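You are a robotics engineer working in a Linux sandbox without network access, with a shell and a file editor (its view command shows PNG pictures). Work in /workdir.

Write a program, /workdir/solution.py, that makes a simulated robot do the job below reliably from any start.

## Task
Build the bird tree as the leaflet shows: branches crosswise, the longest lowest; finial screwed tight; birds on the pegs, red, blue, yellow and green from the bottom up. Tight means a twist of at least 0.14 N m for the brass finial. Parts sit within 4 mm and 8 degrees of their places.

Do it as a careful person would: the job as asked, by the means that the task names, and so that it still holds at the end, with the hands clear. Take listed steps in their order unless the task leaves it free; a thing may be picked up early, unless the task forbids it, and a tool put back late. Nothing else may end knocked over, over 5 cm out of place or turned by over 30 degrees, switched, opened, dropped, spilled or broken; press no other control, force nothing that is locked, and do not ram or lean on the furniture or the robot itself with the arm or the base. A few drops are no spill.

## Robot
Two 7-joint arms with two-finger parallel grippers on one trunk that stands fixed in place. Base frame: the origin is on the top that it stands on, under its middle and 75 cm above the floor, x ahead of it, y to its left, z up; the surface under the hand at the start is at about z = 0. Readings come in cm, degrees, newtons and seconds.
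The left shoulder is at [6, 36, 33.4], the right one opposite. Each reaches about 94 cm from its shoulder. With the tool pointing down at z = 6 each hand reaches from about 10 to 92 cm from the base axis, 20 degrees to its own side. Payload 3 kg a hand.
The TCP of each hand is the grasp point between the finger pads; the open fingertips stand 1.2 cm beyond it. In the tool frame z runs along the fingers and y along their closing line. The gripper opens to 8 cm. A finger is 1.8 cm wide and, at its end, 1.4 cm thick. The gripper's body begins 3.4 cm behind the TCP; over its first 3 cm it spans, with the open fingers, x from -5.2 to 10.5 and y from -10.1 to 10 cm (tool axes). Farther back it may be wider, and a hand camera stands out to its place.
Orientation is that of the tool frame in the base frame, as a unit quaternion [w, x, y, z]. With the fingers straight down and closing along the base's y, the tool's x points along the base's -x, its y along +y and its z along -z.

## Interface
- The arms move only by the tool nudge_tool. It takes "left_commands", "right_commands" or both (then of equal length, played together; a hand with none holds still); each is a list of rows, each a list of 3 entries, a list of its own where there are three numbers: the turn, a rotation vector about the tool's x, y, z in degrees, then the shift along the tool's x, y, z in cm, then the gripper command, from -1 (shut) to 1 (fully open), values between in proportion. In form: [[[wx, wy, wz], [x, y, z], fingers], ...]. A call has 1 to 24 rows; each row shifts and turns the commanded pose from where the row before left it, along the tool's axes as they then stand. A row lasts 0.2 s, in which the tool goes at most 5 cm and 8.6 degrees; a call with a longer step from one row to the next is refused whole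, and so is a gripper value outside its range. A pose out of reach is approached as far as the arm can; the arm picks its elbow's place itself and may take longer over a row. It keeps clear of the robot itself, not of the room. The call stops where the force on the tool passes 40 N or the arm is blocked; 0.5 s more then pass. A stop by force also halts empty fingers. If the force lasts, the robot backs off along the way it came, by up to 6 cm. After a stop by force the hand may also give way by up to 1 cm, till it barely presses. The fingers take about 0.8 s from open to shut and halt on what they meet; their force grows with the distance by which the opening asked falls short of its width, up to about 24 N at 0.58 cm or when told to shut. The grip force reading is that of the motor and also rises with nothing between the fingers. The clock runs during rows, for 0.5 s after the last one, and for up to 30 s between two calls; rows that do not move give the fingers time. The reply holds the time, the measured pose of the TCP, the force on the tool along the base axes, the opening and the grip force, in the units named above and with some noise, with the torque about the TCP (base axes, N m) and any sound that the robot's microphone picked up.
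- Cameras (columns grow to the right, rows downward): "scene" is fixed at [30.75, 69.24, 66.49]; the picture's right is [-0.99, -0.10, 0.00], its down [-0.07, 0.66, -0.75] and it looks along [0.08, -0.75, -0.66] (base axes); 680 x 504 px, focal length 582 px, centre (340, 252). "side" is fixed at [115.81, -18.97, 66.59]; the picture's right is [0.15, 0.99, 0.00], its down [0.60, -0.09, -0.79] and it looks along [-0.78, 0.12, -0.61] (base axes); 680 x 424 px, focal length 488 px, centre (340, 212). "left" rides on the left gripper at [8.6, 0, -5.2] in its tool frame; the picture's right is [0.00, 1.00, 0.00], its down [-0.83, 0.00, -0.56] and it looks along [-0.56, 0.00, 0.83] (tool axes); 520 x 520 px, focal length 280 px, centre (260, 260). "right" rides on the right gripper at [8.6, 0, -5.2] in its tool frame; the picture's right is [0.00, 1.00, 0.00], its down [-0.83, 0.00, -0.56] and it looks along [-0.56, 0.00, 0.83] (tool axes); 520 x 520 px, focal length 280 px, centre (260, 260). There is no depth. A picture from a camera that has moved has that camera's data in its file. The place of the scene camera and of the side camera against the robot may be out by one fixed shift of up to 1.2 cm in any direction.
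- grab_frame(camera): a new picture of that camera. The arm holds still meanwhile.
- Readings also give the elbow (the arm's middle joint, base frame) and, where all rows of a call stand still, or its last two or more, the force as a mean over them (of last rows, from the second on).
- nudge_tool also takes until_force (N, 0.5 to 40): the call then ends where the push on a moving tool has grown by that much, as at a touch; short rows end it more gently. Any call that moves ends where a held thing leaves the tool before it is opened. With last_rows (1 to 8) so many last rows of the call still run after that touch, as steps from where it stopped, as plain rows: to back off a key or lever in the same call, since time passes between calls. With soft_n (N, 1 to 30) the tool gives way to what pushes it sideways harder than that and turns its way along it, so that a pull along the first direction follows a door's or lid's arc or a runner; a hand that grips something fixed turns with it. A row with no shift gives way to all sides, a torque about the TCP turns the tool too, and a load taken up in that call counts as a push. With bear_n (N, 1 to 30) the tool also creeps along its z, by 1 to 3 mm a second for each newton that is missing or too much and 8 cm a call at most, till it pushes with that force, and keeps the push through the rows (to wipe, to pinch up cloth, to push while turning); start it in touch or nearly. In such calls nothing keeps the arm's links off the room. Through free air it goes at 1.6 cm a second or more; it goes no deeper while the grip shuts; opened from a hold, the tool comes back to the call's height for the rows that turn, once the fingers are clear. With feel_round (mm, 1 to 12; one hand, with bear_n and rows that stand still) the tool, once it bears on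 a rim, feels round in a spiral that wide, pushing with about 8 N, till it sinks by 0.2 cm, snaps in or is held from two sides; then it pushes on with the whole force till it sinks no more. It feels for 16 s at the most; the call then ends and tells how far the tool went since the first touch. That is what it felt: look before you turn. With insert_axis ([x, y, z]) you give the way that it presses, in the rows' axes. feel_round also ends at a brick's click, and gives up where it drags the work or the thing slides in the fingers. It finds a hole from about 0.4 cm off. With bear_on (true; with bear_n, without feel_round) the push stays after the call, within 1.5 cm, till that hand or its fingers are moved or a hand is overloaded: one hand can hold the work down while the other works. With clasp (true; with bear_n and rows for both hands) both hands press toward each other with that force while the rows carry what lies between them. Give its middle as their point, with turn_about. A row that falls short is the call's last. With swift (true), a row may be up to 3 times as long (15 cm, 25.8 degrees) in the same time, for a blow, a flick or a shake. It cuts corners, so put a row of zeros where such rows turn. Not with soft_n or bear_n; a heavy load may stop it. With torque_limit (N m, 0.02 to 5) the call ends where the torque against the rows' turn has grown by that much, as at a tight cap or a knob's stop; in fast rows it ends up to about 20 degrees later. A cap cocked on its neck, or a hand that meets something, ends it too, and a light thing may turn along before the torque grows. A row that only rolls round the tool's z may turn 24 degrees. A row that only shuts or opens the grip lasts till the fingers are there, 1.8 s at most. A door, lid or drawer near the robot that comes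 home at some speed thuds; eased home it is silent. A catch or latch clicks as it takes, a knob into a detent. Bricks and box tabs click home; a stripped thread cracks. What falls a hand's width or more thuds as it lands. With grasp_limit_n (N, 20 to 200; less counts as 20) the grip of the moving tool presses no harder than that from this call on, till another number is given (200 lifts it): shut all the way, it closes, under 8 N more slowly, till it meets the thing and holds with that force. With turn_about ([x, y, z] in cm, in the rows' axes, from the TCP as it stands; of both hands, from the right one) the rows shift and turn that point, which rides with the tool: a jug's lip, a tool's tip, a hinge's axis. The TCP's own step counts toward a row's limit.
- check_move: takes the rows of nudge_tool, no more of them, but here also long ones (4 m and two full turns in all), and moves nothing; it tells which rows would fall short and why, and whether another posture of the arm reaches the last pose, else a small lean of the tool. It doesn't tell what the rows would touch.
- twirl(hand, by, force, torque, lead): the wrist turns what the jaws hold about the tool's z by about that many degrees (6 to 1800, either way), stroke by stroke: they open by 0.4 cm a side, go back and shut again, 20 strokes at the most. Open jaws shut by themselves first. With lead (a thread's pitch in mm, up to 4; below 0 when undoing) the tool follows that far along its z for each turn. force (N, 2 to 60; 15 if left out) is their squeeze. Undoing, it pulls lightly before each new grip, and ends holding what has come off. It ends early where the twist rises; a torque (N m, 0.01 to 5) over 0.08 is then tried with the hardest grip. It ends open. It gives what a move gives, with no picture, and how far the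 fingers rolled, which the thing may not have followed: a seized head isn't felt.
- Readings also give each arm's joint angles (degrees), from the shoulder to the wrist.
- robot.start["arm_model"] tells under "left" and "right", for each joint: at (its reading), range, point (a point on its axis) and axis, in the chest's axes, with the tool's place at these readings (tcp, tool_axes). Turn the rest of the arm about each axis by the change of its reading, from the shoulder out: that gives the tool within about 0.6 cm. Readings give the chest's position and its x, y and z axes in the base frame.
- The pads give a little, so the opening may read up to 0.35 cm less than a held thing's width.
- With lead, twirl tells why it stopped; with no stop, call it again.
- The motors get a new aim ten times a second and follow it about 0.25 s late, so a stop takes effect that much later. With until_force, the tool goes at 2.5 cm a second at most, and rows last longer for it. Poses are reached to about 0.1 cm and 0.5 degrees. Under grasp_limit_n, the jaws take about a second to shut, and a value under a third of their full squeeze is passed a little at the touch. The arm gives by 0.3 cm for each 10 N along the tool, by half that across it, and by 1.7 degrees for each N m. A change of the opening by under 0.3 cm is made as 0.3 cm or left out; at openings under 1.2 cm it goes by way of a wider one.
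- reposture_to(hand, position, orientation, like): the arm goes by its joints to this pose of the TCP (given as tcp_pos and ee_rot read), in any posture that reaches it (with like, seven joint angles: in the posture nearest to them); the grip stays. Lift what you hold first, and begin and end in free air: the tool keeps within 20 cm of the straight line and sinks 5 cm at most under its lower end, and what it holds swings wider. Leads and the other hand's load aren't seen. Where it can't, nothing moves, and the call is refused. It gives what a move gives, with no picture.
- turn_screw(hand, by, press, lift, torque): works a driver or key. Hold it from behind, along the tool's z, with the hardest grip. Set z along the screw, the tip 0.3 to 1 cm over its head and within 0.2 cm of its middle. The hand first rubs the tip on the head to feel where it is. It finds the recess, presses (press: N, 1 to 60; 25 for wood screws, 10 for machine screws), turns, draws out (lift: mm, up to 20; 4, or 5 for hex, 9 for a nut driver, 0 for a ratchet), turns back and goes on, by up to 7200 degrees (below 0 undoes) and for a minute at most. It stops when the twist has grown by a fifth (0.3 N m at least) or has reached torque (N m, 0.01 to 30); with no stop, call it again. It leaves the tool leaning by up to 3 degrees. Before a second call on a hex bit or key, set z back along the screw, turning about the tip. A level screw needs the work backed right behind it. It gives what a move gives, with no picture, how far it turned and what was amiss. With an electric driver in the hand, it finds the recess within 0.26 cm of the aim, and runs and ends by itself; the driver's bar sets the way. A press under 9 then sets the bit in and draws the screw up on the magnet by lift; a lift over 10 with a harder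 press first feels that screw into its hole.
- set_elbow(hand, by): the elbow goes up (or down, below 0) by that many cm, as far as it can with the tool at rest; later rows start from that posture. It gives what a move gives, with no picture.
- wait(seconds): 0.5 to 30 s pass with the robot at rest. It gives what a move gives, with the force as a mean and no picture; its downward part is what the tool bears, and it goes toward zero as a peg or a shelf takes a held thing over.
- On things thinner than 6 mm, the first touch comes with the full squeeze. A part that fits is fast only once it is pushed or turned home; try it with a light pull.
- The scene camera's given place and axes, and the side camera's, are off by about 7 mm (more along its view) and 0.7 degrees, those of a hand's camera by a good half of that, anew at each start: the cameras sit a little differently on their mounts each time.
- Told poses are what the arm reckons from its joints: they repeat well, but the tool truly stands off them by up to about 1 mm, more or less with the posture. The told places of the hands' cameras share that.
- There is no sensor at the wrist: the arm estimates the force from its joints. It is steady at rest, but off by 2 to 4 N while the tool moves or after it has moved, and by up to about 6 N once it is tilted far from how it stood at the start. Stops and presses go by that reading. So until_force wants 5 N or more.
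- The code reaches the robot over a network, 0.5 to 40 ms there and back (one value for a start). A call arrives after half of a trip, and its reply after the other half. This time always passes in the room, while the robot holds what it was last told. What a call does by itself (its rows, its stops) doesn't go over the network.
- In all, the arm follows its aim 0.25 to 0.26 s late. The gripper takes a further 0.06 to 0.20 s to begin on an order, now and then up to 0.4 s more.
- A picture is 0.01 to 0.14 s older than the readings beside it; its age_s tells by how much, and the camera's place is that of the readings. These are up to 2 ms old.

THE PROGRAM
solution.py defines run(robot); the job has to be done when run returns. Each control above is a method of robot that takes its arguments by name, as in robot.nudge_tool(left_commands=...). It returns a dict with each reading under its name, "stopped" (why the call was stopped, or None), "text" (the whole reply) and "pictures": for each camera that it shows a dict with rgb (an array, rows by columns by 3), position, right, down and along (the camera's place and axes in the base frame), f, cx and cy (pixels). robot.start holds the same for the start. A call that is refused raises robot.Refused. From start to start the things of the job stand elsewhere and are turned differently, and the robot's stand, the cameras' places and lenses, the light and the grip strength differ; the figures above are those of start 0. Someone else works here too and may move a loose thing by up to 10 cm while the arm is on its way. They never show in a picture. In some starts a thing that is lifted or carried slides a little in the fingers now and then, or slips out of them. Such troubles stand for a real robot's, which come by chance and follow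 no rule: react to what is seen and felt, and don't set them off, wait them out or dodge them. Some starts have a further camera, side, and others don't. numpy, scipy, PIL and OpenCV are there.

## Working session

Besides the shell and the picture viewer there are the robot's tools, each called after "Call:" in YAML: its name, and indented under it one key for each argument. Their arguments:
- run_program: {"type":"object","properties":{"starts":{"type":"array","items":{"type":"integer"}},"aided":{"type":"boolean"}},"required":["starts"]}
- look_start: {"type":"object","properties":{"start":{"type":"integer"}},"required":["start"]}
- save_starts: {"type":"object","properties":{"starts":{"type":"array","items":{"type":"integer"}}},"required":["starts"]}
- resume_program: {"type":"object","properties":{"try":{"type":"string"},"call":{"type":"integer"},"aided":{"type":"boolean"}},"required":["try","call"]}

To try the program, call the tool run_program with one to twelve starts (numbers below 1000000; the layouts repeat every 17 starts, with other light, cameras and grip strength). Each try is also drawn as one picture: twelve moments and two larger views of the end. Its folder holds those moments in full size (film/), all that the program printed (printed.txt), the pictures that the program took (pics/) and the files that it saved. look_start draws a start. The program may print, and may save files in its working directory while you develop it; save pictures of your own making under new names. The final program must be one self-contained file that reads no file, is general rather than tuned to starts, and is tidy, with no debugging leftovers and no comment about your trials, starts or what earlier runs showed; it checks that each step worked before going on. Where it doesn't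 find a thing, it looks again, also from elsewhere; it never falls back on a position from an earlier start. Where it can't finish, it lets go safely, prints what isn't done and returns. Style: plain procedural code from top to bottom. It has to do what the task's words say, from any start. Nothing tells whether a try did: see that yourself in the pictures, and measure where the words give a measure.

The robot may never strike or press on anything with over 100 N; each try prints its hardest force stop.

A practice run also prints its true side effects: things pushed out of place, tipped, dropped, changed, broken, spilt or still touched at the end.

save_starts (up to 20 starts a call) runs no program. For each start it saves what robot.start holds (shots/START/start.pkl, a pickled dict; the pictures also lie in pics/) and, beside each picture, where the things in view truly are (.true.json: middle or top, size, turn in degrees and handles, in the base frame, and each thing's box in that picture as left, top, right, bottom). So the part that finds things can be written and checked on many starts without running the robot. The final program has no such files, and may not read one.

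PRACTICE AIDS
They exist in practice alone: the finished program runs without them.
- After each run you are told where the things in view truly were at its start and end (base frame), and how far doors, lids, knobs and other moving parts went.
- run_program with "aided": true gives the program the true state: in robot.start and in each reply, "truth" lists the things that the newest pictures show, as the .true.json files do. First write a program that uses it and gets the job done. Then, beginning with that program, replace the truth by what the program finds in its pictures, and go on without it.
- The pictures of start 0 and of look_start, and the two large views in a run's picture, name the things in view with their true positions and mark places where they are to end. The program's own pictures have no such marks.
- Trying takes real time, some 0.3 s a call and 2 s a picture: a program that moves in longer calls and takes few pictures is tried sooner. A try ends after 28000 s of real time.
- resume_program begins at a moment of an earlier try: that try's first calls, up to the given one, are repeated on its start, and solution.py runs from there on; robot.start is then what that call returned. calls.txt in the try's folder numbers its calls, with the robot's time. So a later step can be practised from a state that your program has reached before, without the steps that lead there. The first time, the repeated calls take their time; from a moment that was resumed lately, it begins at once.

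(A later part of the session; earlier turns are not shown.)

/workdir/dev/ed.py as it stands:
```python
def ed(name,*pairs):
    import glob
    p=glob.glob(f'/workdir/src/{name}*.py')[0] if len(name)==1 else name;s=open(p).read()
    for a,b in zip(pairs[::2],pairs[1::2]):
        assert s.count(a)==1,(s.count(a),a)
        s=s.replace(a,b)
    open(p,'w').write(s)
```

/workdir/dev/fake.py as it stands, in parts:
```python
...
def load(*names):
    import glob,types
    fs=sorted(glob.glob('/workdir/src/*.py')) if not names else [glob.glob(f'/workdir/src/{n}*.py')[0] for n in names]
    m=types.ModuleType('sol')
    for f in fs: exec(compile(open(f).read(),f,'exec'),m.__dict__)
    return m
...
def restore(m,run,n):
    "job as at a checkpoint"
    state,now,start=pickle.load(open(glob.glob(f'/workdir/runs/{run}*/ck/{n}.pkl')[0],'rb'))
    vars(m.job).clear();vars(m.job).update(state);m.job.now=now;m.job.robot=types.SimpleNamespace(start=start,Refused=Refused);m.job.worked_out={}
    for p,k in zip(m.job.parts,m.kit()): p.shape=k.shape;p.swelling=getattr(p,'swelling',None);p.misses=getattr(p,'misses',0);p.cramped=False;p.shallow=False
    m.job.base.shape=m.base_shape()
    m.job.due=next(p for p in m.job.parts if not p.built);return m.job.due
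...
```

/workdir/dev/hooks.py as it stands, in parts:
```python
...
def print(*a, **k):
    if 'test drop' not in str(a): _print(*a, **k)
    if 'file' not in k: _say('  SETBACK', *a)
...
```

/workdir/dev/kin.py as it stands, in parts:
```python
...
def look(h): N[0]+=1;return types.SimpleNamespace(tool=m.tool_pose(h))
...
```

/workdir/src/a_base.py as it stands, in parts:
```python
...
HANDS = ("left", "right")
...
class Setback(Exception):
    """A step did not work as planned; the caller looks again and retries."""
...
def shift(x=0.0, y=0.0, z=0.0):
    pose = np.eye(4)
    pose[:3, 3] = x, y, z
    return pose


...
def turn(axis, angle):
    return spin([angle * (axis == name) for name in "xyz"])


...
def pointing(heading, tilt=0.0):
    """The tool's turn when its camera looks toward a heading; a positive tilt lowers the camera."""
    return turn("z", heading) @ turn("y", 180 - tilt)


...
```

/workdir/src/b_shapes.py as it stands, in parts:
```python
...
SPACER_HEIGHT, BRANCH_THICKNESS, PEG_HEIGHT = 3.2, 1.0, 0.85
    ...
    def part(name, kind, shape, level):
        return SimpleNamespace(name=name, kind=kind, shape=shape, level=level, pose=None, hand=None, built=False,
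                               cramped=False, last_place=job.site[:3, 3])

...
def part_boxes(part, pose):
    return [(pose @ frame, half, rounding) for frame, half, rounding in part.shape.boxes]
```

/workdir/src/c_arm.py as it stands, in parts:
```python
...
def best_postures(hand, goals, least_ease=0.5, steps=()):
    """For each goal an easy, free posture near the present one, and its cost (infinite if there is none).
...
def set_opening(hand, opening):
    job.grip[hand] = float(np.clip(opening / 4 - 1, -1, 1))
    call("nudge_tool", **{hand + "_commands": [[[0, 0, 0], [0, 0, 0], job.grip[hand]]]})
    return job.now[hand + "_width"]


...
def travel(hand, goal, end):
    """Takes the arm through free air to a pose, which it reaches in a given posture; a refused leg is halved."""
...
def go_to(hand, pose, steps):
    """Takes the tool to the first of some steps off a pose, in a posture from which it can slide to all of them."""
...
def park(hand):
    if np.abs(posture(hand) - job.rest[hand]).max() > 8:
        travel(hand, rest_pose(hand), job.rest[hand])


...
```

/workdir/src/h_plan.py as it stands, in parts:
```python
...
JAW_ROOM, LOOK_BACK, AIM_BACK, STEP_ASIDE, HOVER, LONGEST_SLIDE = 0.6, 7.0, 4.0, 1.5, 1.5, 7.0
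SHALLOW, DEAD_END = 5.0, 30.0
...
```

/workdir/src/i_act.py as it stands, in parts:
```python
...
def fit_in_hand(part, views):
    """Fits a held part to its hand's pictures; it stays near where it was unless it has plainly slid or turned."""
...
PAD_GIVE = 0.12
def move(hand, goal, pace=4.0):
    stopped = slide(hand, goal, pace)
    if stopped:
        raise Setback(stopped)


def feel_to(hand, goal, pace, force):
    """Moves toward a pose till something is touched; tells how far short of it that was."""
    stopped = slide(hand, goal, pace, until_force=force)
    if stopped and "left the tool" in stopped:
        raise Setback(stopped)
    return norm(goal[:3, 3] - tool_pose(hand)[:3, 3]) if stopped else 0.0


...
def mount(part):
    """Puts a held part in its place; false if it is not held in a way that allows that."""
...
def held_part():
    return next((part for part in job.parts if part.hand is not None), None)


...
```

```bash
cd /workdir; cat src/c_arm.py
```

```text
# ---------------------------------------------------------------- the robot's body

CAMERA_MOUNT = shift(8.64, 0, -5.2) @ turn("y", -34.2) @ turn("z", 90)
EASY_POSTURE = np.array([0, 10, 0, 110, 0, 65, -45.0])
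POSTURE_WEIGHTS = np.array([0.2, 0.2, 1.0, 0.1, 0.4, 0.2, 0.1])
ARM_RADII = np.array([7.5, 8.5, 7, 7, 4.5, 4.5, 6.5, 6, 6, 5.5, 6.5])


def tool_pose(hand):
    w, x, y, z = job.now[hand + "_ee_rot"]
    return shift(*job.now[hand + "_tcp_pos"]) @ spin(Rotation.from_quat([x, y, z, w]).as_rotvec(degrees=True))


def posture(hand):
    return np.array(job.now[hand + "_joint angles"], float)


def finger_boxes(opening):
    near = opening / 2
    return [block((-0.9, near, -1.2), (0.9, near + 1.4, 1.2), turn("z", side)) for side in (0, 180)] + \
           [block((-1.05, near + 0.4, -3.6), (1.05, near + 2.7, -1.2), turn("z", side)) for side in (0, 180)]


def hand_boxes(hand):
    """The gripper's body with its camera and the wrist's last link, in the tool frame."""
    return [block((-2.0, -10.2, -11.5), (2.0, 10.2, -3.4)),
            block((-5.2, -1.7, -8.2), (-2.0, 1.7, -4.4)),
            block((-1.4, -1.4, -2.8), (1.4, 1.4, 0.1), CAMERA_MOUNT),
            block((0, -0.6, -0.6), (6.5, 0.6, 0.6), shift(2, 0, -9.7) @ turn("y", -26)),
            block((-3.2, -3.5, -10.5), (3.2, 3.5, -8.5)),
            block((-4.4, -4.4, -16), (4.4, 10, -10.4), turn("z", 0 if hand == "left" else 180))]


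def finger_points(opening):
    return np.vstack([skin(box, 0.4) for box in finger_boxes(opening)])


def body_points(hand):
    return np.vstack([skin(box, 1.0 if k == 5 else 0.65) for k, box in enumerate(hand_boxes(hand))])


def arm_axes(hand, postures):
    """Points on the joint axes, their directions and the tool's pose, for many postures."""
    model = job.robot.start["arm_model"][hand]
    frame = np.tile(job.chest, (len(postures), 1, 1))
    points, axes = [], []
    for point, axis, change in zip(np.array(model["point"]), np.array(model["axis"]), (postures - model["at"]).T):
        points.append(frame[:, :3, :3] @ point + frame[:, :3, 3])
        axes.append(frame[:, :3, :3] @ axis)
        step = np.tile(np.eye(4), (len(postures), 1, 1))
        step[:, :3, :3] = Rotation.from_rotvec(np.outer(change, axis), degrees=True).as_matrix()
        step[:, :3, 3] = point - step[:, :3, :3] @ point
        frame = frame @ step
    tool = shift(*model["tcp"])
    tool[:3, :3] = np.transpose(model["tool_axes"])
    return np.stack(points, 1), np.stack(axes, 1), frame @ tool


def arm_balls(hand, postures):
    """Centres of the balls that cover an arm from the upper arm to the wrist, and the tool's pose.

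    The arms mirror each other, so the strut of each forearm passes its wrist on the inner side.
    """
    points, axes, tool = arm_axes(hand, postures)
    upper, elbow, wrist = points[:, 2], points[:, 3], points[:, 4]
    back = axes[:, 4] * np.sign(((elbow - wrist) * axes[:, 4]).sum(1, keepdims=True))
    strut = wrist + (-7.5 if hand == "left" else 7.5) * axes[:, 5]
    behind = tool[:, :3, 3] - 19.5 * tool[:, :3, 2]
    centres = [upper, elbow, wrist + 32 * back, wrist + 23 * back, strut + 16 * back, strut + 8 * back,
               strut, wrist, (wrist + behind) / 2, behind, behind - 5 * tool[:, :3, 2]]
    return np.stack(centres, 1), tool


def solve_arm(hand, goals, postures, relax=False):
    """Postures that reach the goals, from given ones on, and their ease: 1 is ample, below 0 is out of reach."""
    low, high = np.transpose(job.robot.start["arm_model"][hand]["range"])
    postures = np.array(postures, float)
    rounds = 45 if relax else 14
    for count in range(rounds):
        points, axes, tool = arm_axes(hand, postures)
        twist = np.radians(np.einsum("nij,nj->ni", tool[:, :3, :3], rotation_between(tool, goals)))
        error = np.hstack([(goals[:, :3, 3] - tool[:, :3, 3]) / 30, twist])
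        jacobian = np.concatenate([np.cross(axes, tool[:, None, :3, 3] - points) / 30, axes], 2)
        undo = jacobian @ inv(np.swapaxes(jacobian, 1, 2) @ jacobian + 0.003 * np.eye(6))
        step = np.degrees(np.einsum("nij,nj->ni", undo, error))
        if relax and count < rounds - 10:
            pull = 0.3 * POSTURE_WEIGHTS * (EASY_POSTURE - postures)
            pull += np.maximum(low + 28 - postures, 0) - np.maximum(postures - high + 28, 0)
            step += pull - np.einsum("nij,nkj,nk->ni", undo, jacobian, pull)
        postures += step * np.minimum(1, 25 / (np.abs(step).max(1, keepdims=True) + 1e-9))
        if relax:
            postures[:, 6] = (postures[:, 6] - EASY_POSTURE[6] + 180) % 360 - 180 + EASY_POSTURE[6]
        postures[:, :6] = np.clip(postures[:, :6], low[:6], high[:6])
    agility = np.linalg.svd(jacobian, compute_uv=False)[:, -1]
    leeway = np.minimum(postures - low, high - postures).min(1)
    return postures, np.where(norm(error, axis=1) < 0.004, np.minimum((agility - 0.08) / 0.08, (leeway - 2) / 10), -1)


def best_postures(hand, goals, least_ease=0.5, steps=()):
    """For each goal an easy, free posture near the present one, and its cost (infinite if there is none).

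    From that posture the tool can also make some steps along its own axes.
    """
    now = posture(hand)
    seeds = np.array([now, EASY_POSTURE, EASY_POSTURE + (0, 0, 0, 0, 80, 0, 0), EASY_POSTURE - (0, 0, 0, 0, 80, 0, 0)])
    repeated = np.repeat(goals, len(seeds), 0)
    postures, ease = solve_arm(hand, repeated, np.tile(seeds, (len(goals), 1)), relax=True)
    good = (ease > least_ease) & (arm_gap(hand, postures) > 1 + 2 * least_ease)
    for step in steps:
        if good.any():
            stepped, stepped_ease = solve_arm(hand, repeated[good] @ shift(*step), postures[good])
            ease[good] = np.minimum(ease[good], stepped_ease)
            good[good] = (stepped_ease > least_ease) & (arm_gap(hand, stepped) > 1 + least_ease)
    cost = np.sqrt(((postures - EASY_POSTURE) ** 2) @ POSTURE_WEIGHTS) / 60 + np.abs(postures - now).max(1) / 200
    cost = np.where(good, cost + 3 * np.maximum(1 - ease, 0), np.inf).reshape(len(goals), -1)
    return postures.reshape(len(goals), -1, 7)[np.arange(len(goals)), cost.argmin(1)], cost.min(1)


def can_slide_to(hand, tools):
    """Whether an arm gets to each of some poses near by without taking up another posture."""
    return solve_arm(hand, tools, np.tile(posture(hand), (len(tools), 1)))[1] > 0.1


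# ---------------------------------------------------------------- what is in the way

def obstacles(hand, without=None):
    """All that a hand must keep clear of: first the ground, then the robot, the leaflet and the parts.

    A hand that waits for its turn will find the other arm at rest.
    """
    other = HANDS[hand == "left"]
    centres, tool = arm_balls(other, (posture(other) if hand == job.moving else job.rest[other])[None])
    boxes = job.ground + job.fixed + job.unseen + job.leaflet
    boxes += [ball(centre, radius + 1) for centre, radius in zip(centres[0], ARM_RADII)]
    boxes += [(tool[0] @ frame, half, 1.0) for frame, half, _ in hand_boxes(other) + finger_boxes(8)]
    for part in job.parts:
        if part.pose is not None and part.hand is None and part is not without:
            boxes += part_boxes(part, part.pose)
    return boxes


def clustered(points):
    """Points in equally long groups that each lie close together, with the groups' centres and radii."""
    cell = np.unique(np.floor(points / 3.5), axis=0, return_inverse=True)[1].ravel()
    groups = [points[cell == k] for k in range(cell.max() + 1)]
    groups = np.array([np.resize(group[first:first + 24], (24, 3))
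                       for group in groups for first in range(0, len(group), 24)])
    centres = (groups.min(1) + groups.max(1)) / 2
    return groups, centres, norm(groups - centres[:, None], axis=2).max(1)


def least_gap(poses, cloud, boxes):
    """For each pose, the least distance from a clustered cloud that rides on it to some boxes, 3 at most."""
    groups, centres, radii = cloud
    least, placed, middle = np.full(len(poses), 3.0), apply(poses, centres), centres.mean(0)
    reach, middles = (norm(centres - middle, axis=1) + radii).max(), apply(poses, middle[None])[:, 0]
    for box in boxes:
        near = np.flatnonzero((gaps(middles, [box]) - reach < least) & (least > -0.3))
        if len(near):
            gap = gaps(placed[near], [box])
            least[near] = np.minimum(least[near], (gap + radii).min(1))
            pose, group = np.nonzero((gap - radii < least[near, None]) & (least[near, None] > -0.3))
            np.minimum.at(least, near[pose], gaps(apply(poses[near[pose]], groups[group]), [box]).min(1))
    return least


def arm_gap(hand, postures):
    return (gaps(arm_balls(hand, postures)[0], obstacles(hand)) - ARM_RADII).min(1)


def carried_cloud(hand):
    """The hand as it is, with what it holds, as points in the tool frame."""
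    points = [job.body[hand][0].reshape(-1, 3), finger_points(job.now[hand + "_width"])]
    for part in job.parts:
        if part.hand == hand:
            points += [skin(box, 0.8) for box in part_boxes(part, part.in_hand)]
    return clustered(np.unique(np.vstack(points), axis=0))


def room_around(hand, tools):
    """The room that a hand, its load and its arm have at some poses near by; below zero out of reach."""
    postures, ease = solve_arm(hand, tools, np.tile(posture(hand), (len(tools), 1)))
    room = np.minimum(least_gap(tools, carried_cloud(hand), obstacles(hand)), arm_gap(hand, postures))
    return np.where(ease > -0.5, room, -1)


# ---------------------------------------------------------------- moving

def call(control, **arguments):
    reply = getattr(job.robot, control)(**arguments)
    job.now = {**job.now, **reply}
    return reply


def slide(hand, goal, pace=4.0, **options):
    """Moves the tool straight to a pose, by at most pace cm a row; tells why it stopped early, if so."""
    tool = job.aim[hand]
    way, twist = goal[:3, 3] - tool[:3, 3], rotation_between(tool, goal)
    count = int(max(1, np.ceil(norm(way) / pace), np.ceil(norm(twist) / 7)))
    rows = []
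    for _ in range(count):
        rows.append([(twist / count).tolist(), (way @ tool[:3, :3] / count).tolist(), job.grip[hand]])
        tool = tool @ spin(twist / count)
    rows.append([[0, 0, 0], [0, 0, 0], job.grip[hand]])
    for first in range(0, count, 24):
        reply = call("nudge_tool", **{hand + "_commands": rows[first:first + 24]}, **options)
        job.aim[hand] = tool_pose(hand)
        if reply["stopped"]:
            return reply["stopped"]
        if "out of reach" in reply["text"]:
            raise Setback("the %s arm fell short" % hand)
    job.aim[hand] = goal
    return None


def set_opening(hand, opening):
    job.grip[hand] = float(np.clip(opening / 4 - 1, -1, 1))
    call("nudge_tool", **{hand + "_commands": [[[0, 0, 0], [0, 0, 0], job.grip[hand]]]})
    return job.now[hand + "_width"]


def leg_is_free(hand, start, end, cloud, boxes, margin):
    """Whether the straight way between two postures keeps a margin; it may begin and end closer to things."""
    tools = arm_axes(hand, np.linspace(start, end, 9))[2]
    length = norm(np.diff(apply(tools, cloud[1]), axis=0), axis=2).max(1).sum()
    count = int(length / 1.5) + 3
    centres, tools = arm_balls(hand, np.linspace(start, end, count))
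    line = np.linspace(tools[0, :3, 3], tools[-1, :3, 3], count)
    if norm(tools[:, :3, 3] - line, axis=1).max() > 17 or tools[:, 2, 3].min() < line[:, 2].min() - 3.5:
        return False
    gap = np.minimum(least_gap(tools, cloud, boxes), (gaps(centres, boxes) - ARM_RADII).min(1))
    gone = np.linspace(0, length, count)
    wanted = np.minimum(gap[0] - 0.15 + 0.12 * gone, gap[-1] - 0.15 + 0.12 * gone[::-1])
    return (gap >= np.minimum(wanted, margin)).all()


def detours(hand, start):
    """A posture and others above, behind and beside it, through which a way may lead."""
    tool = arm_axes(hand, start[None])[2][0]
    home = job.chest[:3, 3] + job.robot.start["arm_model"][hand]["point"][0] - tool[:3, 3]
    home *= (1, 1, 0) / norm(home[:2])
    offsets = [(0, 0, rise) - back * tool[:3, 2] + inward * home
               for rise, back, inward in [(5, 0, 0), (0, 7, 0), (11, 0, 0), (8, 8, 0), (18, 0, 0), (18, 0, 10),
                                          (26, 0, 5), (34, 0, 12), (22, 0, -10)]]
    offsets += [(job.site @ turn("z", angle))[:3, 0] * 7 + (0, 0, 1) for angle in range(0, 360, 45)]
    postures, ease = solve_arm(hand, np.array([moved(tool, offset) for offset in offsets]), [start] * len(offsets))
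    return np.vstack([start, postures[ease > 0.2]])


def find_way(hand, start, end, margin):
    """The shortest free chain of postures between two, or None."""
    cloud, boxes = carried_cloud(hand), obstacles(hand)
    stops = np.vstack([job.rest[hand], *(detours(hand, around) for around in (start, end, (start + end) / 2))])
    roomy = np.minimum(least_gap(arm_axes(hand, stops)[2], cloud, boxes), arm_gap(hand, stops)) > 1
    stops = np.vstack([start, end, stops[roomy]])
    lengths, free = np.abs(stops[:, None] - stops).max(2) + 10, np.eye(len(stops), dtype=bool)
    while True:
        onward = dijkstra(lengths, indices=1, return_predecessors=True)[1]
        if onward[0] < 0:
            return None
        chain = [0]
        while chain[-1] != 1:
            chain.append(onward[chain[-1]])
        for a, b in zip(chain, chain[1:]):
            free[a, b] = free[a, b] or leg_is_free(hand, stops[a], stops[b], cloud, boxes, margin)
            if not free[a, b]:
                lengths[a, b] = lengths[b, a] = np.inf
                break
        else:
            return stops[chain[1:]]


def reposture(hand, pose, like):
    """Takes the arm by its joints to a pose; false if the robot refuses."""
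    x, y, z, w = Rotation.from_matrix(pose[:3, :3]).as_quat()
    try:
        stopped = call("reposture_to", hand=hand, position=pose[:3, 3].tolist(), orientation=[w, x, y, z],
                       like=like.tolist())["stopped"]
    except job.robot.Refused:
        return False
    job.aim[hand] = tool_pose(hand) if stopped else pose
    if stopped:
        raise Setback(stopped)
    return True


def travel(hand, goal, end):
    """Takes the arm through free air to a pose, which it reaches in a given posture; a refused leg is halved."""
    job.moving = hand
    for margin in (1.8, 0.9):
        way = find_way(hand, posture(hand), end, margin)
        if way is not None:
            break
    else:
        raise Setback("no free way for the %s arm" % hand)
    for stop, pose in zip(way, [*arm_axes(hand, way)[2][:-1], goal]):
        if not reposture(hand, pose, stop):
            halfway = (posture(hand) + stop) / 2
            if not (reposture(hand, arm_axes(hand, halfway[None])[2][0], halfway) and reposture(hand, pose, stop)):
                raise Setback("the %s arm refused a move" % hand)


def go_to(hand, pose, steps):
    """Takes the tool to the first of some steps off a pose, in a posture from which it can slide to all of them."""
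    park(HANDS[hand == "left"])
    job.tried, goal = (hand, pose), pose @ shift(*steps[0])
    end, cost = best_postures(hand, pose[None], 0, steps)
    if np.isinf(cost[0]):
        raise Setback("it is out of the %s arm's reach" % hand)
    travel(hand, goal, solve_arm(hand, goal[None], end)[0][0])


def rest_pose(hand):
    return shift(38, 42 if hand == "left" else -42, 44) @ pointing(0)


def park(hand):
    if np.abs(posture(hand) - job.rest[hand]).max() > 8:
        travel(hand, rest_pose(hand), job.rest[hand])


def wake_up(robot):
    vars(job).clear()
    job.robot, job.now = robot, dict(robot.start)
    job.chest = shift(*robot.start["chest position"])
    job.chest[:3, :3] = np.transpose(robot.start["chest axes"])
    job.aim = {hand: tool_pose(hand) for hand in HANDS}
    job.grip = {hand: job.now[hand + "_width"] / 4 - 1 for hand in HANDS}
    job.lens, job.cast = {hand: np.eye(4) for hand in HANDS}, {}
    job.body = {hand: clustered(body_points(hand)) for hand in HANDS}
    job.rest = {hand: solve_arm(hand, rest_pose(hand)[None], [EASY_POSTURE], relax=True)[0][0] for hand in HANDS}
    job.ground = [block((-200, -200, -50), (200, 200, 0))]
    job.fixed = [block((-4, -4, -5), (4, 4, 120), rounding=3), block((-8, -8, -5), (8, 8, 12), rounding=5)]
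    for side in (-36, 36):
        job.fixed += [block((-10, side - 9, -9), (14, side + 9, 30), rounding=8), ball((6, side, 33), 12)]
    job.parts, job.leaflet, job.unseen, job.failed, job.moving, job.tried = [], [], [], [], None, None
```

```bash
cd /workdir; cat dev/hooks.py; cat src/d_see.py; grep -n "def covers_for" -A22 src/*.py
```

```text
# ======== practice hooks
import pickle as _pk, time as _tm, os as _os, traceback as _tb
np.set_printoptions(precision=2, suppress=True, linewidth=200)
_D = SimpleNamespace(n=0, k=0, truth={}, t0=_tm.time(), log=open('log.txt', 'w'), quiet=0)
_LIMIT = 5400
def _say(*a): print(f"[{_D.n} {job.now['time']:.0f}s]", *a, file=_D.log, flush=True)
class _Proxy:
    def __init__(s, r, start): s._r, s.start, s.Refused = r, start, r.Refused
    def __getattr__(s, name):
        def f(**kw):
            if _tm.time() - _D.t0 > _LIMIT: raise RuntimeError('practice time limit')
            try: r = getattr(s._r, name)(**kw); _D.n += 1
            except s.Refused as e:
                _say('   REFUSED', name, str(e)[:90], kw.get('hand'), np.round(kw.get('like', 0)), 'from', posture(kw['hand']).round() if 'hand' in kw else ''); raise
            if r.get('truth'): _D.truth = r['truth']
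            heard = [l for l in r['text'].split('\n') if 'heard' in l or 'leant' in l or 'struck' in l or l.startswith(('stopped:', 'fingers rolled'))]
            if name == 'twirl': _say('   twirl', kw['by'], r.get('stopped'), tool_pose(kw['hand'])[2, 3].round(2), r[kw['hand'] + '_tcp_pos'], r[kw['hand'] + '_width'])
            if r.get('stopped') or heard: _say('   !', name, (r.get('stopped') or '')[:110], heard or '')
            return r
        return f
def _true(part, pose):
    T = _D.truth.get('things', []) if isinstance(_D.truth, dict) else _D.truth
    if not T or pose is None: return ''
    off = {'stem': (0, 0, 10), 'branch': (0, 0, .925), 'finial': (0, 0, 1.5), None: (0, 0, 2.6)}.get(part.kind, (-.39, 0, 1.86) if part.kind in BIRD_COLOURS else (0, 0, 1.6))
    c = apply(pose, np.array([off]))[0]; t = min(T, key=lambda t: norm(c - t['centre']))
    if norm(c - t['centre']) > 1.5: return ''
    return f"err{c - t['centre']} l{lean_of(pose):.1f}/{t['tilt']} h{heading_of(pose[:, 0]):.0f}/{t['yaw']}"
def _desc(T):
    T = inv(job.site) @ T
    return f"({T[0,3]:.1f} {T[1,3]:.1f} {T[2,3]:.1f} h{heading_of(np.cross(T[:3,1],[0,0,-1])):.0f} t{np.degrees(np.arctan2(-T[2,0],-T[2,2])):.0f} r{np.degrees(np.arcsin(T[2,1])):.0f})"
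def _overlay(shape, seen, v, covers, size=260):
    c = apply(seen, shape.middle[None])[0]; half = min(norm(shape.corners - shape.middle, axis=1).max() * 1.3, 12)
    x = project(v, c[None], np.eye(4))[0]; w = min(half / max(c[2], 1) * v.focal, 260); k = size / 2 / w
    if w == 260: x = v.centre
    A = np.array([[k, 0, size / 2 - k * x[0]], [0, k, size / 2 - k * x[1]]])
    im = cv2.warpAffine(v.rgb, A, (size, size), flags=cv2.INTER_CUBIC); im = (255 * (np.clip(im, 0, 255) / 255) ** .75).astype(np.uint8)
    p, n, wt, o = visible_edges(shape, v, seen, covers)
    for q, oo in zip(project(v, p, inv(seen)) @ A[:, :2].T + A[:, 2], o):
        cv2.circle(im, tuple(int(a) for a in np.rint(q * 8)), 4, (0, 255, 255) if oo else (255, 0, 255), -1, cv2.LINE_AA, 3)
    return im
def _state(): return {k: v for k, v in vars(job).items() if k not in ('robot', 'debug_fits', 'debug_plan', 'worked_out', 'now')}
def _pic(tag, part, poses, views):
    _os.makedirs('ov', exist_ok=True); _D.k += 1
    ims = [_overlay(part.shape, inv(eye_of(v)) @ P, v, covers_for(part, P)(v)) for P, v in zip(poses, views)]
    cv2.imwrite(f'ov/{_D.n:04d}_{tag}_{part.kind}.jpg', np.hstack(ims)[..., ::-1])
def _keep(tag, part, views, **more):
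    "the inputs of a fit, to repeat it offline"
    _os.makedirs('fits', exist_ok=True)
    slim = [{k: (x.astype(np.uint8) if k == 'rgb' else x) for k, x in vars(v).items() if k != 'kinds'} for v in views]
    for s, v in zip(slim, views): s['rgb'] = cv2.imencode('.png', np.clip(np.rint(v.rgb), 0, 255).astype(np.uint8))[1]
    parts = [{k: x for k, x in vars(p).items() if k != 'shape'} for p in job.parts]
    _pk.dump(dict(views=slim, parts=parts, index=[p is part for p in job.parts].index(True), site=job.site, lens=job.lens, cast=job.cast, leaflet=job.leaflet,
                  base=job.base.pose, truth=_D.truth, now={k: v for k, v in job.now.items() if k != 'pictures'}, **more), open(f'fits/{_D.n:04d}_{tag}.pkl', 'wb'))
def _wrap(name):
    def deco(g):
        f = globals()[name]; globals()[name] = lambda *a, **k: g(f, *a, **k)
    return deco
def _checkpoint(tag):
    _os.makedirs('ck', exist_ok=True)
    now = {k: v for k, v in job.now.items() if k != 'pictures'}
    grasps = {id(p.shape): vars(p.shape).pop('grasps', None) for p in job.parts[::-1] if hasattr(p.shape, 'grasps')}
    _pk.dump((_state(), now, {k: v for k, v in job.robot.start.items() if k != 'pictures'}), open(f'ck/{_D.n}.pkl', 'wb'))
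    for p in job.parts:
        if grasps.get(id(p.shape)) is not None: p.shape.grasps = grasps[id(p.shape)]
    _say(tag)
@_wrap('install')
def _(f, part):
    _checkpoint(f'=== {part.name} ' + ('lost' if part.pose is None else f'{(inv(job.site) @ part.pose)[:3, 3]} lean {lean_of(part.pose):.0f}') + f' real {_tm.time() - _D.t0:.0f}')
    return f(part)
@_wrap('next_to_take')
def _(f, part):
    r = f(part)
    if r is not part or part.cramped: _say('  TIGHT', r.name, part.cramped)
    return r
@_wrap('choose_grasp')
def _(f, part, *a, **k):
    t = _tm.time(); h, g = f(part, *a, **k)
    if h is None: _say('  no grasp')
    else: _say(f'  grasp {h} w{g.width:.1f} g{g.cost:.1f} {_desc(part.pose @ g.taken)} [{_tm.time() - t:.0f}s]')
    return h, g
_fits = []
@_wrap('settled')
def _(f, *a, **k):
    r = f(*a, **k); _fits.append(r[1]); return r
@_wrap('refit')
def _(f, part, views, *a):
    P = part.pose; _fits.clear(); _keep('refit', part, views); r = f(part, views, *a)
    _say(f'  refit {part.name} q{_fits[0]:.2f}/{max(_fits):.2f}', 'LOST' if part.pose is None else f'moved {(centre_of(part.shape, part.pose) - centre_of(part.shape, P))} rot {norm(rotation_between(P, part.pose)):.0f}', _true(part, part.pose))
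    _pic('refit', part, [P if part.pose is None else part.pose] * len(views), views); return r
@_wrap('fit_in_hand')
def _(f, part, views):
    P = part.in_hand; _keep('hand', part, views); q = f(part, views)
    _say(f'  in hand q{q:.2f} w{job.now[part.hand + "_width"]} d{(centre_of(part.shape, part.in_hand) - centre_of(part.shape, P))} r{rotation_between(inv(part.in_hand), inv(P))}', _true(part, views[-1].tool @ part.in_hand))
    _pic('hand', part, [v.tool @ part.in_hand for v in views], views); return q
@_wrap('fit_mate')
def _(f, part, views):
    m = mate_of(part); P = m.pose; _keep('mate', part, views); q = f(part, views); tip = np.array([[0, 0, 20. * (m.kind == 'stem') + 4 * (m.kind is None)]])
    _say(f'  mate q{q:.2f} d{(apply(m.pose, tip) - apply(P, tip))[0]} r{rotation_between(P, m.pose)}', _true(m, m.pose))
    _pic('mate', m, [m.pose] * len(views), views); return q
@_wrap('is_seated')
def _(f, part, views, *a):
    _keep('seat', part, views); g = globals(); fp = g['fit_pose']; got = []
    g['fit_pose'] = lambda *a, **k: (got.append(fp(*a, **k)), got[-1])[1]
    r = f(part, views, *a); g['fit_pose'] = fp; P, q = got[-1]; seat = mate_of(part).pose @ inv(mate_of(part).seat) @ part.seat
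    _say(f'  seated {r} q{q:.2f} d{centre_of(part.shape, P) - centre_of(part.shape, seat)} r{rotation_between(seat, P)}', _true(part, P))
    _pic('seat', part, [P] * len(views), views); return r
@_wrap('feel_to')
def _(f, hand, goal, *a):
    r = f(hand, goal, *a); _say(f'  feel {_desc(goal)} short {r:.2f} off {(tool_pose(hand) - goal)[:3, 3]} F {job.now[hand + "_ft_force"]} w{job.now[hand + "_width"]}'); return r
@_wrap('mount')
def _(f, part):
    _checkpoint('  mount'); return f(part)
@_wrap('choose_seat')
def _(f, part, *a, **k):
    s, d = f(part, *a, **k); _say('  seat', None if s is None else f'{_desc(s @ inv(part.in_hand))} drop {d:.1f}'); return s, d
_print = print
def print(*a, **k):
    if 'test drop' not in str(a): _print(*a, **k)
    if 'file' not in k: _say('  SETBACK', *a)
@_wrap('branch_sag')
def _(f, part, seat, view):
    _keep('sag', part, [view], seat=seat); r = f(part, seat, view); _say(f'  sag {r:.2f}'); return r
@_wrap('fit_at')
def _(f, *a, **k):
    r = f(*a, **k); job.debug_fits = getattr(job, 'debug_fits', []) + [r]; return r
@_wrap('find_parts')
def _(f, views, least, *a, **k):
    lost = [p for p in job.parts if p.pose is None]; job.debug_fits = []; t = _tm.time(); f(views, least, *a, **k)
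    if 0 < len(lost) < 8:
        _say('  find', [(p.name, 'no' if p.pose is None else f'{(inv(job.site) @ p.pose)[:3, 3]} {_true(p, p.pose)}') for p in lost], sorted([round(float(x[1]), 2) for x in job.debug_fits])[::-1][:4], f'[{_tm.time() - t:.0f}s]')
        for p in lost:
            if p.pose is not None: vs = best_views(centre_of(p.shape, p.pose), views); _pic('find', p, [p.pose] * len(vs), vs)
@_wrap('look_over')
def _(f):
    _checkpoint('=== look over'); return f()
for _n in ('put_down', 'search', 'screw_tight'):
    @_wrap(_n)
    def _(f, part, *a, _n=_n):
        _say(' ', _n); r = f(part, *a); _say(' ', _n, 'done', r, '' if part.hand is None else tool_pose(part.hand)[:3, 3]); return r
_run = run
def run(robot):
    try:
        if 'arm_model' in robot.start and robot.start['time'] == 0 or not _RESUME: _run(_Proxy(robot, robot.start))
        else:
            state, now, start = _pk.load(open('/workdir/runs/%s/ck/%d.pkl' % _RESUME, 'rb'))
            vars(job).update(state); job.now = now; job.robot = _Proxy(robot, start); _D.n = _RESUME[1]; job.worked_out = {}; job.failed = []; job.tried = None; job.base.seat = job.site
            for p in job.parts:
                p.cramped = False; p.shallow = getattr(p, 'shallow', False)
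                if p.built and not hasattr(p, 'seat'): p.seat = p.pose
            g = globals(); g['wake_up'] = lambda r: None; g['prepare'] = lambda: None
            g['experiment']() if 'experiment' in g else _run(None)
    except Exception: _say(_tb.format_exc()); raise
    finally: _say('END real', round(_tm.time() - _D.t0), 'cpu', round(_tm.process_time()), 'MB', __import__('resource').getrusage(0).ru_maxrss // 1024, [p.name for p in job.parts if not p.built])
def _one_thread():
    import ctypes
    cv2.setNumThreads(1)
        for f in ('scipy_openblas_set_num_threads64_', 'scipy_openblas_set_num_threads', 'openblas_set_num_threads'):
            if hasattr(ctypes.CDLL(lib), f): getattr(ctypes.CDLL(lib), f)(1)
try: _one_thread()
except Exception: pass
# ---------------------------------------------------------------- pictures

# Hue from and to, saturation from and to, least brightness.
COLOURS = {"red": (-12, 11, 0.5, 1, 35), "blue": (200, 228, 0.36, 1, 25), "yellow": (35, 60, 0.5, 1, 35),
           "green": (95, 145, 0.26, 1, 20), "finial": (34, 60, 0.33, 1, 25), "spacer": (22, 40, 0.16, 0.52, 62),
           "stem": (23, 37, 0.36, 0.7, 62), "branch": (-35, 24, 0.1, 0.62, 25)}


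def as_view(camera, picture):
    """A picture with its camera's told pose; that of a hand's camera is corrected by job.lens."""
    told = shift(*picture["position"])
    left, _, right = np.linalg.svd(np.stack([picture["right"], picture["down"], picture["along"]], 1))
    told[:3, :3] = left @ right
    rgb = cv2.GaussianBlur(np.asarray(picture["rgb"], np.float32), (0, 0), 0.7)
    view = SimpleNamespace(camera=camera, told=told, focal=picture["f"], rgb=rgb, kinds={},
                           centre=np.array([picture["cx"], picture["cy"]]) - 0.5, free=np.ones(rgb.shape[:2], bool))
    if camera in HANDS:
        view.tool = told @ inv(CAMERA_MOUNT)
        view.tool[:3, 3] = job.now[camera + "_tcp_pos"]
        view.told, view.opening = view.tool @ CAMERA_MOUNT, job.now[camera + "_width"]
        mask_gripper(view)
    return view


def look(camera):
    return as_view(camera, call("grab_frame", camera=camera)["pictures"][camera])


def eye_of(view):
    return view.told @ job.lens.get(view.camera, np.eye(4))


def project(view, points, eye=None):
    local = apply(inv(eye_of(view) if eye is None else eye), points)
    return local[..., :2] / np.maximum(local[..., 2:], 0.5) * view.focal + view.centre


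def pick_pixels(image, pixels, outside=0):
    """The image's values at the nearest pixels."""
    column, row = np.moveaxis(np.rint(pixels).astype(int), -1, 0)
    inside = (column >= 0) & (column < image.shape[1]) & (row >= 0) & (row < image.shape[0])
    values = image[np.where(inside, row, 0), np.where(inside, column, 0)]
    values[~inside] = outside
    return values


def paint_hull(mask, pixels):
    hull = cv2.convexHull(np.rint(np.clip(pixels, -3000, 3000) * 8).astype(np.int32))
    cv2.fillConvexPoly(mask, hull, 1, shift=3)


def mask_gripper(view):
    """Leaves out the pixels of a hand's picture that its own fingers and body cover."""
    mask = np.zeros(view.rgb.shape[:2], np.uint8)
    for box in finger_boxes(view.opening + 0.1) + [block((-2, -10, -5), (2, 10, -3.5))]:
        paint_hull(mask, project(view, apply(view.tool, skin(box, 30))))
    view.free = cv2.dilate(mask, np.ones((7, 7), np.uint8)) == 0


def floor_grid(xs, ys, z):
    return np.stack(np.broadcast_arrays(xs[:, None], ys[None, :], z), -1).astype(float)


def board_colour(view):
    """Where a picture has the board's greyish teal, judged against the picture's own whites."""
    rgb = cv2.GaussianBlur(view.rgb, (0, 0), 1.5) + 4
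    light = rgb.mean(2)
    whites = rgb[(light > np.percentile(light, 75)) & (rgb.max(2) < 252)]
    red, green, blue = np.moveaxis(np.log(rgb / np.median(whites / whites[:, 1:2], 0)), -1, 0)
    return (red - green < -0.05) & (red - green > -0.3) & (np.abs(blue - green - 0.03) < 0.12)


def locate_board(views):
    """The rough pose of the board's middle on the table, x away from the robot, and how well it matches."""
    xs, ys = np.arange(-10.0, 110), np.arange(-90.0, 90)
    grid = floor_grid(xs, ys, BOARD_TOP)
    teal = np.any([pick_pixels(board_colour(view) & view.free, project(view, grid)) for view in views], 0)
    offsets = floor_grid(np.arange(-50.0, 51), np.arange(-50.0, 51), 0)
    best = (-np.inf, None)
    for heading in np.arange(-90, 90, 1.5):
        x, y, _ = np.moveaxis(np.abs(apply(turn("z", -heading), offsets)), -1, 0)
        face = (x < BOARD_HALF[0] - 0.85) & (y < BOARD_HALF[1] - 0.85) & (np.maximum(x, y) > BASE_HALF + 1)
        weights = np.where(face, 1.0, -1.0 * ((x < BOARD_HALF[0] + 4) & (y < BOARD_HALF[1] + 4))) / face.sum()
        match = cv2.filter2D(teal.astype(np.float32), -1, weights.astype(np.float32), borderType=cv2.BORDER_CONSTANT)
        i, j = np.unravel_index(match.argmax(), match.shape)
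        if match[i, j] > best[0]:
            away = np.cos(np.radians(heading - heading_of((xs[i], ys[j])))) > 0
            best = (match[i, j], shift(xs[i], ys[j]) @ turn("z", heading if away else heading + 180))
    return best[1], best[0]


def balance_colours(hand, views):
    """Notes the colour cast of a hand's camera, as it shows on the board."""
    grid = apply(job.site, floor_grid(np.arange(-12.0, 12), np.arange(-42.0, 42), BOARD_TOP))
    colours = np.vstack([pick_pixels(view.rgb, project(view, grid))[pick_pixels(view.free, project(view, grid))]
                         for view in views]) + 1
    job.cast[hand] = (np.median(colours / colours[:, 1:2], 0) / (0.89, 1, 1.02)).astype(np.float32)


def kind_mask(view, kind):
    """Where a picture has the colour of a kind of part."""
    if not view.kinds:
        hue, strength, light = np.moveaxis(cv2.cvtColor(view.rgb / job.cast[view.camera], cv2.COLOR_RGB2HSV), -1, 0)
        hue = (hue + 60) % 360 - 60
        view.kinds = {name: (hue > first) & (hue < last) & (strength > pale) & (strength < vivid) & (light > dark)
                      for name, (first, last, pale, vivid, dark) in COLOURS.items()}
        holes = ndimage.label(~view.kinds["spacer"])[0]
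        view.kinds["spacer"] |= np.bincount(holes.ravel())[holes] < 2500
    return view.kinds[kind]


src/e_fit.py:149:def covers_for(part, pose):
src/e_fit.py-150-    """The things that may hide a part at a pose, as a function that gives them in a view's camera frame."""
src/e_fit.py-151-    others = [other for other in job.parts if other is not part]
src/e_fit.py-152-    size = norm(part.shape.corners - part.shape.middle, axis=1).max()
src/e_fit.py-153-    known = {}
src/e_fit.py-154-
src/e_fit.py-155-    def covers(view):
src/e_fit.py-156-        if id(view) not in known:
src/e_fit.py-157-            boxes = furniture(job.site)[:2] * (part.kind is not None) + job.leaflet
src/e_fit.py-158-            for other in others:
src/e_fit.py-159-                if other.hand == view.camera:
src/e_fit.py-160-                    boxes += part_boxes(other, view.tool @ other.in_hand)
src/e_fit.py-161-                elif other.hand is None and other.pose is not None:
src/e_fit.py-162-                    boxes += part_boxes(other, other.pose)
src/e_fit.py-163-            sight, back = np.linspace(eye_of(view)[:3, 3], centre_of(part.shape, pose), 16), inv(eye_of(view))
src/e_fit.py-164-            near = [box for box in boxes if gaps(sight, [box]).min() < size + 0.7]
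src/e_fit.py-165-            known[id(view)] = [(back @ frame, half - 0.06, rounding) for frame, half, rounding in near]
src/e_fit.py-166-        return known[id(view)]
src/e_fit.py-167-
src/e_fit.py-168-    return covers
src/e_fit.py-169-
src/e_fit.py-170-
src/e_fit.py-171-def centre_of(shape, pose):
```

```bash
cd /workdir/dev; cp -r ../src src_bak5; cat ed.py; cat > /tmp/e1.py <<'EOF'
from ed import ed
ed('c', '''        if part.pose is not None and part.hand is None and part is not without:
            boxes += part_boxes(part, part.pose)
''', '''        if part.pose is not None and part.hand != hand and part is not without:
            boxes += part_boxes(part, tool[0] @ part.in_hand if part.hand else part.pose)
''')
ed('h', '''    """By the hub, across an arm, over an arm's faces when it lies on its side, or by a peg."""''',
'''    """By the hub or across an arm, from above or below; over an arm's faces when it lies on its side; or by a peg."""''',
'''    holds += [(shift(x, 0, 0.5) @ turn("x", side)''', '''    holds += [(shift(z=BRANCH_THICKNESS) @ turn("x", 180) @ hold, width, cost + SHALLOW) for hold, width, cost in holds]
    holds += [(shift(x, 0, 0.5) @ turn("x", side)''',
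'''def choose_stopover(part):''', '''def choose_meeting(part):
    """For passing a held branch on in free air: the giver's pose and posture, and the taker's pose on the branch."""
    giver, taker, held = part.hand, HANDS[part.hand == "left"], inv(part.in_hand)
    ways = product((35, 45, 55), (-25, 0, 25), (70, 90, 110), range(0, 360, 45), (0, 180))
    poses, holds = map(np.array, zip(*[
        (shift(x, 0, 45) @ turn("z", swing + (90 if taker == "left" else -90)) @ turn("y", lean) @ turn("z", about),
         shift(-np.copysign(4.5, held[0, 3]), 0, 1.3) @ pointing(side)) for x, swing, lean, about, side in ways]))
    postures, cost = best_postures(giver, poses @ held, 0.3, [(0, 0, -APART)])
    cost += best_postures(taker, poses @ holds, 0.3, [(0, 0, -APART)])[1]
    if np.isinf(cost.min()):
        raise Setback("the hands cannot meet")
    return poses[cost.argmin()] @ held, postures[cost.argmin()], holds[cost.argmin()]


def choose_stopover(part):''',
'''JAW_ROOM, LOOK_BACK, AIM_BACK, STEP_ASIDE, HOVER, LONGEST_SLIDE = 0.6, 7.0, 4.0, 1.5, 1.5, 7.0''',
'''JAW_ROOM, LOOK_BACK, AIM_BACK, STEP_ASIDE, HOVER, LONGEST_SLIDE, APART = 0.6, 7.0, 4.0, 1.5, 1.5, 7.0, 10.0''')
ed('i', '''def put_down(part):''', '''def is_upturned(part):
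    """Whether a branch is held from below."""
    return part.kind == "branch" and part.in_hand[2, 2] > 0.5


def hand_over(part):
    """Passes an upturned branch to the other hand, which takes it from the side of its pegs."""
    giver, taker = part.hand, HANDS[part.hand == "left"]
    giving, end, hold = choose_meeting(part)
    set_opening(taker, 4.5)
    go_to(taker, giving @ part.in_hand @ hold, [(0, 0, -APART), (0, 0, 0)])
    travel(giver, giving, end)
    fit_in_hand(part, [look(giver)])
    taking = giving @ part.in_hand @ hold
    move(taker, taking @ shift(z=-4))
    if feel_to(taker, taking, 0.5, 7) > 0.35 or abs(set_opening(taker, 0) + PAD_GIVE - 1.8) > 0.35:
        set_opening(taker, 4.5)
        move(taker, taking @ shift(z=-APART))
        raise Setback("the other hand did not get hold of it")
    set_opening(giver, 4.5)
    part.hand, part.width, part.in_hand, part.swelling = taker, 1.8, inv(hold), None
    move(giver, giving @ shift(z=-APART), 2)
    park(giver)
    fit_in_hand(part, [look(taker)])


def put_down(part):''',
'''            if part.hand is not None and mount(part):
                return
''', '''            if is_upturned(held_part()):
                hand_over(held_part())
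            elif part.hand is not None and mount(part):
                return
''')
EOF
PYTHONPATH=. python /tmp/e1.py
cat > t_meet.py <<'EOF'
from fake import *
import time
m=load();np.set_printoptions(precision=2,suppress=True,linewidth=200)
p=restore(m,'035_start94',188);J=m.job
print(p.name,p.hand)
for hand in m.HANDS:
  for x in (0,2.7,-6.5):
    for side in (0,180):
      for pitch in (-50,-20,0,30):
        p.hand=hand;J.moving=hand
        J.now[m.HANDS[hand=='left']+'_joint angles']=J.rest[m.HANDS[hand=='left']]
        p.in_hand=m.inv(m.shift(z=1)@m.turn('x',180)@m.shift(x,0,1.4)@m.pointing(side,pitch))
        t=time.time()
        try:
            g,e,h=m.choose_meeting(p); print(hand,x,side,pitch,m.is_upturned(p),g[:3,3],g[:3,2],e.round(),(g@p.in_hand@h)[:3,2],round(time.time()-t,1))
        except m.Setback as s: print(hand,x,side,pitch,s)
EOF
OMP_NUM_THREADS=1 python t_meet.py
```

```text
def ed(name,*pairs):
    import glob
    p=glob.glob(f'/workdir/src/{name}*.py')[0] if len(name)==1 else name;s=open(p).read()
    for a,b in zip(pairs[::2],pairs[1::2]):
        assert s.count(a)==1,(s.count(a),a)
        s=s.replace(a,b)
    open(p,'w').write(s)
20 cm branch right
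left 0 0 -50 True [54.84  0.34 45.14] [ 0.14 -0.31 -0.94] [ 28.  -3.   5. 109.  13.  57. -37.] [-0.4   0.85  0.34] 1.0
left 0 0 -20 True [54.84  0.34 45.14] [ 0.12 -0.83 -0.55] [ 25.  -7.   3. 122.  67.  47. -42.] [-0.4   0.85  0.34] 1.1
left 0 0 0 True [55.    0.38 45.14] [ 0.   -0.94 -0.34] [ 20.  -3.   3. 121.  81.  61. -21.] [-0.    0.94  0.34] 1.1
left 0 0 30 True [54.84  0.34 44.86] [ 0.07 -1.   -0.04] [ 19.  -3.   3. 127. 103.  68.  96.] [-0.4   0.85 -0.34] 1.0
left 0 180 -50 True [54.84  0.34 45.14] [ 0.14 -0.31 -0.94] [ 28.  -3.   5. 109.  13.  57. -37.] [-0.4   0.85  0.34] 1.1
left 0 180 -20 True [54.84  0.34 45.14] [ 0.12 -0.83 -0.55] [ 25.  -7.   3. 122.  67.  47. -42.] [-0.4   0.85  0.34] 1.0
left 0 180 0 True [55.    0.38 45.14] [ 0.   -0.94 -0.34] [ 20.  -3.   3. 121.  81.  61. -21.] [-0.    0.94  0.34] 1.0
left 0 180 30 True [54.84  0.34 44.86] [ 0.07 -1.   -0.04] [ 19.  -3.   3. 127. 103.  68.  96.] [-0.4   0.85 -0.34] 1.0
left 2.7 0 -50 True [55.23 -0.5  47.67] [ 0.14 -0.31 -0.94] [ 28.  -1.   6. 104.  12.  60. -35.] [-0.4   0.85  0.34] 1.1
left 2.7 0 -20 True [55.23 -0.5  47.67] [ 0.32 -0.69 -0.64] [ 32.  -9.   3. 123.  50.  31. -67.] [-0.4   0.85  0.34] 1.1
left 2.7 0 0 True [56.85  0.56 46.93] [ 0.4  -0.85 -0.34] [ 28.  -8.   4. 124.  94.  31. -62.] [-0.4   0.85  0.34] 1.1
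left 2.7 0 30 True [54.77 -0.5  42.33] [-0.42 -0.89 -0.17] [ 11.  13.   7. 107.  76.  90.  59.] [ 0.4   0.85 -0.34] 1.1
left 2.7 180 -50 True [54.45  1.18 42.6 ] [ 0.14 -0.31 -0.94] [ 28.  -3.   5. 114.  13.  53. -38.] [-0.4   0.85  0.34] 1.1
left 2.7 180 -20 True [52.83  0.13 43.34] [ 0.12 -0.83 -0.55] [ 27.  -9.   3. 126.  69.  45. -44.] [-0.4   0.85  0.34] 1.1
left 2.7 180 0 True [53.15  0.56 43.07] [-0.4  -0.85  0.34] [  5.  19.  11. 114.  96. 108. -84.] [ 0.4   0.85 -0.34] 1.1
left 2.7 180 30 True [56.3   1.74 46.66] [ 0.07 -1.   -0.04] [ 17.  -3.   2. 124. 101.  69.  98.] [-0.4   0.85 -0.34] 1.1
left -6.5 0 -50 True [53.9   2.36 39.03] [ 0.14 -0.31 -0.94] [ 28.  -4.   5. 120.  15.  48. -41.] [-0.4   0.85  0.34] 1.1
left -6.5 0 -20 True [50.33  0.86 40.54] [-0.63 -0.77  0.09] [  6.  20.  10. 107.  78. 109. -85.] [ 0.4   0.85 -0.34] 1.0
left -6.5 0 0 True [50.33  0.86 40.54] [-0.4  -0.85  0.34] [  6.  17.  10. 120.  95. 109. -89.] [ 0.4   0.85 -0.34] 1.0
left -6.5 0 30 True [58.34  3.71 49.18] [ 0.07 -1.   -0.04] [ 14.  -2.   2. 120.  98.  71. 102.] [-0.4   0.85 -0.34] 1.0
left -6.5 180 -50 True [54.83  0.36 51.5 ] [ 0.27 -0.58 -0.77] [ 29. -10.   3. 115.  31.  44. -50.] [-0.42  0.91 -0.  ] 0.9
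left -6.5 180 -20 True [55.78 -1.67 51.24] [ 0.32 -0.69 -0.64] [ 31.  -9.   3. 118.  45.  34. -61.] [-0.4   0.85  0.34] 0.9
left -6.5 180 0 True [59.67  0.86 49.46] [ 0.4  -0.85 -0.34] [ 26.  -6.   4. 119.  89.  33. -57.] [-0.4   0.85  0.34] 0.9
left -6.5 180 30 True [54.22 -1.67 38.76] [-0.42 -0.89 -0.17] [ 11.  15.   8. 109.  77.  88.  56.] [ 0.4   0.85 -0.34] 0.9
right 0 0 -50 True [54.84 -0.34 45.14] [ 0.14  0.31 -0.94] [ 28.  -3.   5. 109.  13.  57. -37.] [-0.4  -0.85  0.34] 0.9
right 0 0 -20 True [54.84 -0.34 45.14] [ 0.12  0.83 -0.55] [ 25.  -7.   3. 122.  67.  47. -42.] [-0.4  -0.85  0.34] 0.9
right 0 0 0 True [55.   -0.38 45.14] [ 0.    0.94 -0.34] [ 20.  -3.   3. 121.  81.  61. -21.] [-0.   -0.94  0.34] 0.9
right 0 0 30 True [54.84 -0.34 44.86] [ 0.07  1.   -0.04] [ 19.  -3.   3. 127. 103.  68.  96.] [-0.4  -0.85 -0.34] 0.9
right 0 180 -50 True [54.84 -0.34 45.14] [ 0.14  0.31 -0.94] [ 28.  -3.   5. 109.  13.  57. -37.] [-0.4  -0.85  0.34] 0.9
right 0 180 -20 True [54.84 -0.34 45.14] [ 0.12  0.83 -0.55] [ 25.  -7.   3. 122.  67.  47. -42.] [-0.4  -0.85  0.34] 0.9
right 0 180 0 True [55.   -0.38 45.14] [ 0.    0.94 -0.34] [ 20.  -3.   3. 121.  81.  61. -21.] [-0.   -0.94  0.34] 0.9
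right 0 180 30 True [54.84 -0.34 44.86] [ 0.07  1.   -0.04] [ 19.  -3.   3. 127. 103.  68.  96.] [-0.4  -0.85 -0.34] 0.9
right 2.7 0 -50 True [55.23  0.5  47.67] [ 0.14  0.31 -0.94] [ 28.  -1.   6. 104.  12.  60. -35.] [-0.4  -0.85  0.34] 0.9
right 2.7 0 -20 True [55.23  0.5  47.67] [ 0.32  0.69 -0.64] [ 32.  -9.   3. 123.  50.  31. -67.] [-0.4  -0.85  0.34] 0.9
right 2.7 0 0 True [56.85 -0.56 46.93] [ 0.4   0.85 -0.34] [ 28.  -8.   4. 124.  94.  31. -62.] [-0.4  -0.85  0.34] 0.9
right 2.7 0 30 True [54.77  0.5  42.33] [-0.42  0.89 -0.17] [ 11.  13.   7. 107.  76.  90.  59.] [ 0.4  -0.85 -0.34] 1.0
right 2.7 180 -50 True [54.45 -1.18 42.6 ] [ 0.14  0.31 -0.94] [ 28.  -3.   5. 114.  13.  53. -38.] [-0.4  -0.85  0.34] 1.0
right 2.7 180 -20 True [52.83 -0.13 43.34] [ 0.12  0.83 -0.55] [ 27.  -9.   3. 126.  70.  45. -44.] [-0.4  -0.85  0.34] 1.1
right 2.7 180 0 True [53.15 -0.56 43.07] [-0.4   0.85  0.34] [  5.  18.  11. 114.  96. 108. -84.] [ 0.4  -0.85 -0.34] 1.1
right 2.7 180 30 True [56.3  -1.74 46.66] [ 0.07  1.   -0.04] [ 17.  -3.   2. 124. 101.  69.  98.] [-0.4  -0.85 -0.34] 1.1
right -6.5 0 -50 True [53.9  -2.36 39.03] [ 0.14  0.31 -0.94] [ 28.  -4.   5. 120.  15.  48. -41.] [-0.4  -0.85  0.34] 1.0
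right -6.5 0 -20 True [50.33 -0.86 40.54] [-0.63  0.77  0.09] [  6.  20.  10. 107.  78. 110. -85.] [ 0.4  -0.85 -0.34] 1.0
right -6.5 0 0 True [50.33 -0.86 40.54] [-0.4   0.85  0.34] [  6.  17.  10. 120.  96. 109. -89.] [ 0.4  -0.85 -0.34] 1.1
right -6.5 0 30 True [58.34 -3.71 49.18] [ 0.07  1.   -0.04] [ 14.  -2.   2. 120.  98.  71. 102.] [-0.4  -0.85 -0.34] 1.0
right -6.5 180 -50 True [54.83 -0.36 51.5 ] [ 0.27  0.58 -0.77] [ 29. -10.   3. 115.  31.  44. -50.] [-0.42 -0.91 -0.  ] 1.0
right -6.5 180 -20 True [55.78  1.67 51.24] [ 0.32  0.69 -0.64] [ 31.  -9.   3. 118.  45.  34. -61.] [-0.4  -0.85  0.34] 1.1
right -6.5 180 0 True [59.67 -0.86 49.46] [ 0.4   0.85 -0.34] [ 26.  -6.   4. 119.  89.  33. -57.] [-0.4  -0.85  0.34] 1.1
right -6.5 180 30 True [54.22  1.67 38.76] [-0.42  0.89 -0.17] [ 11.  15.   8. 109.  77.  88.  56.] [ 0.4  -0.85 -0.34] 1.1
```

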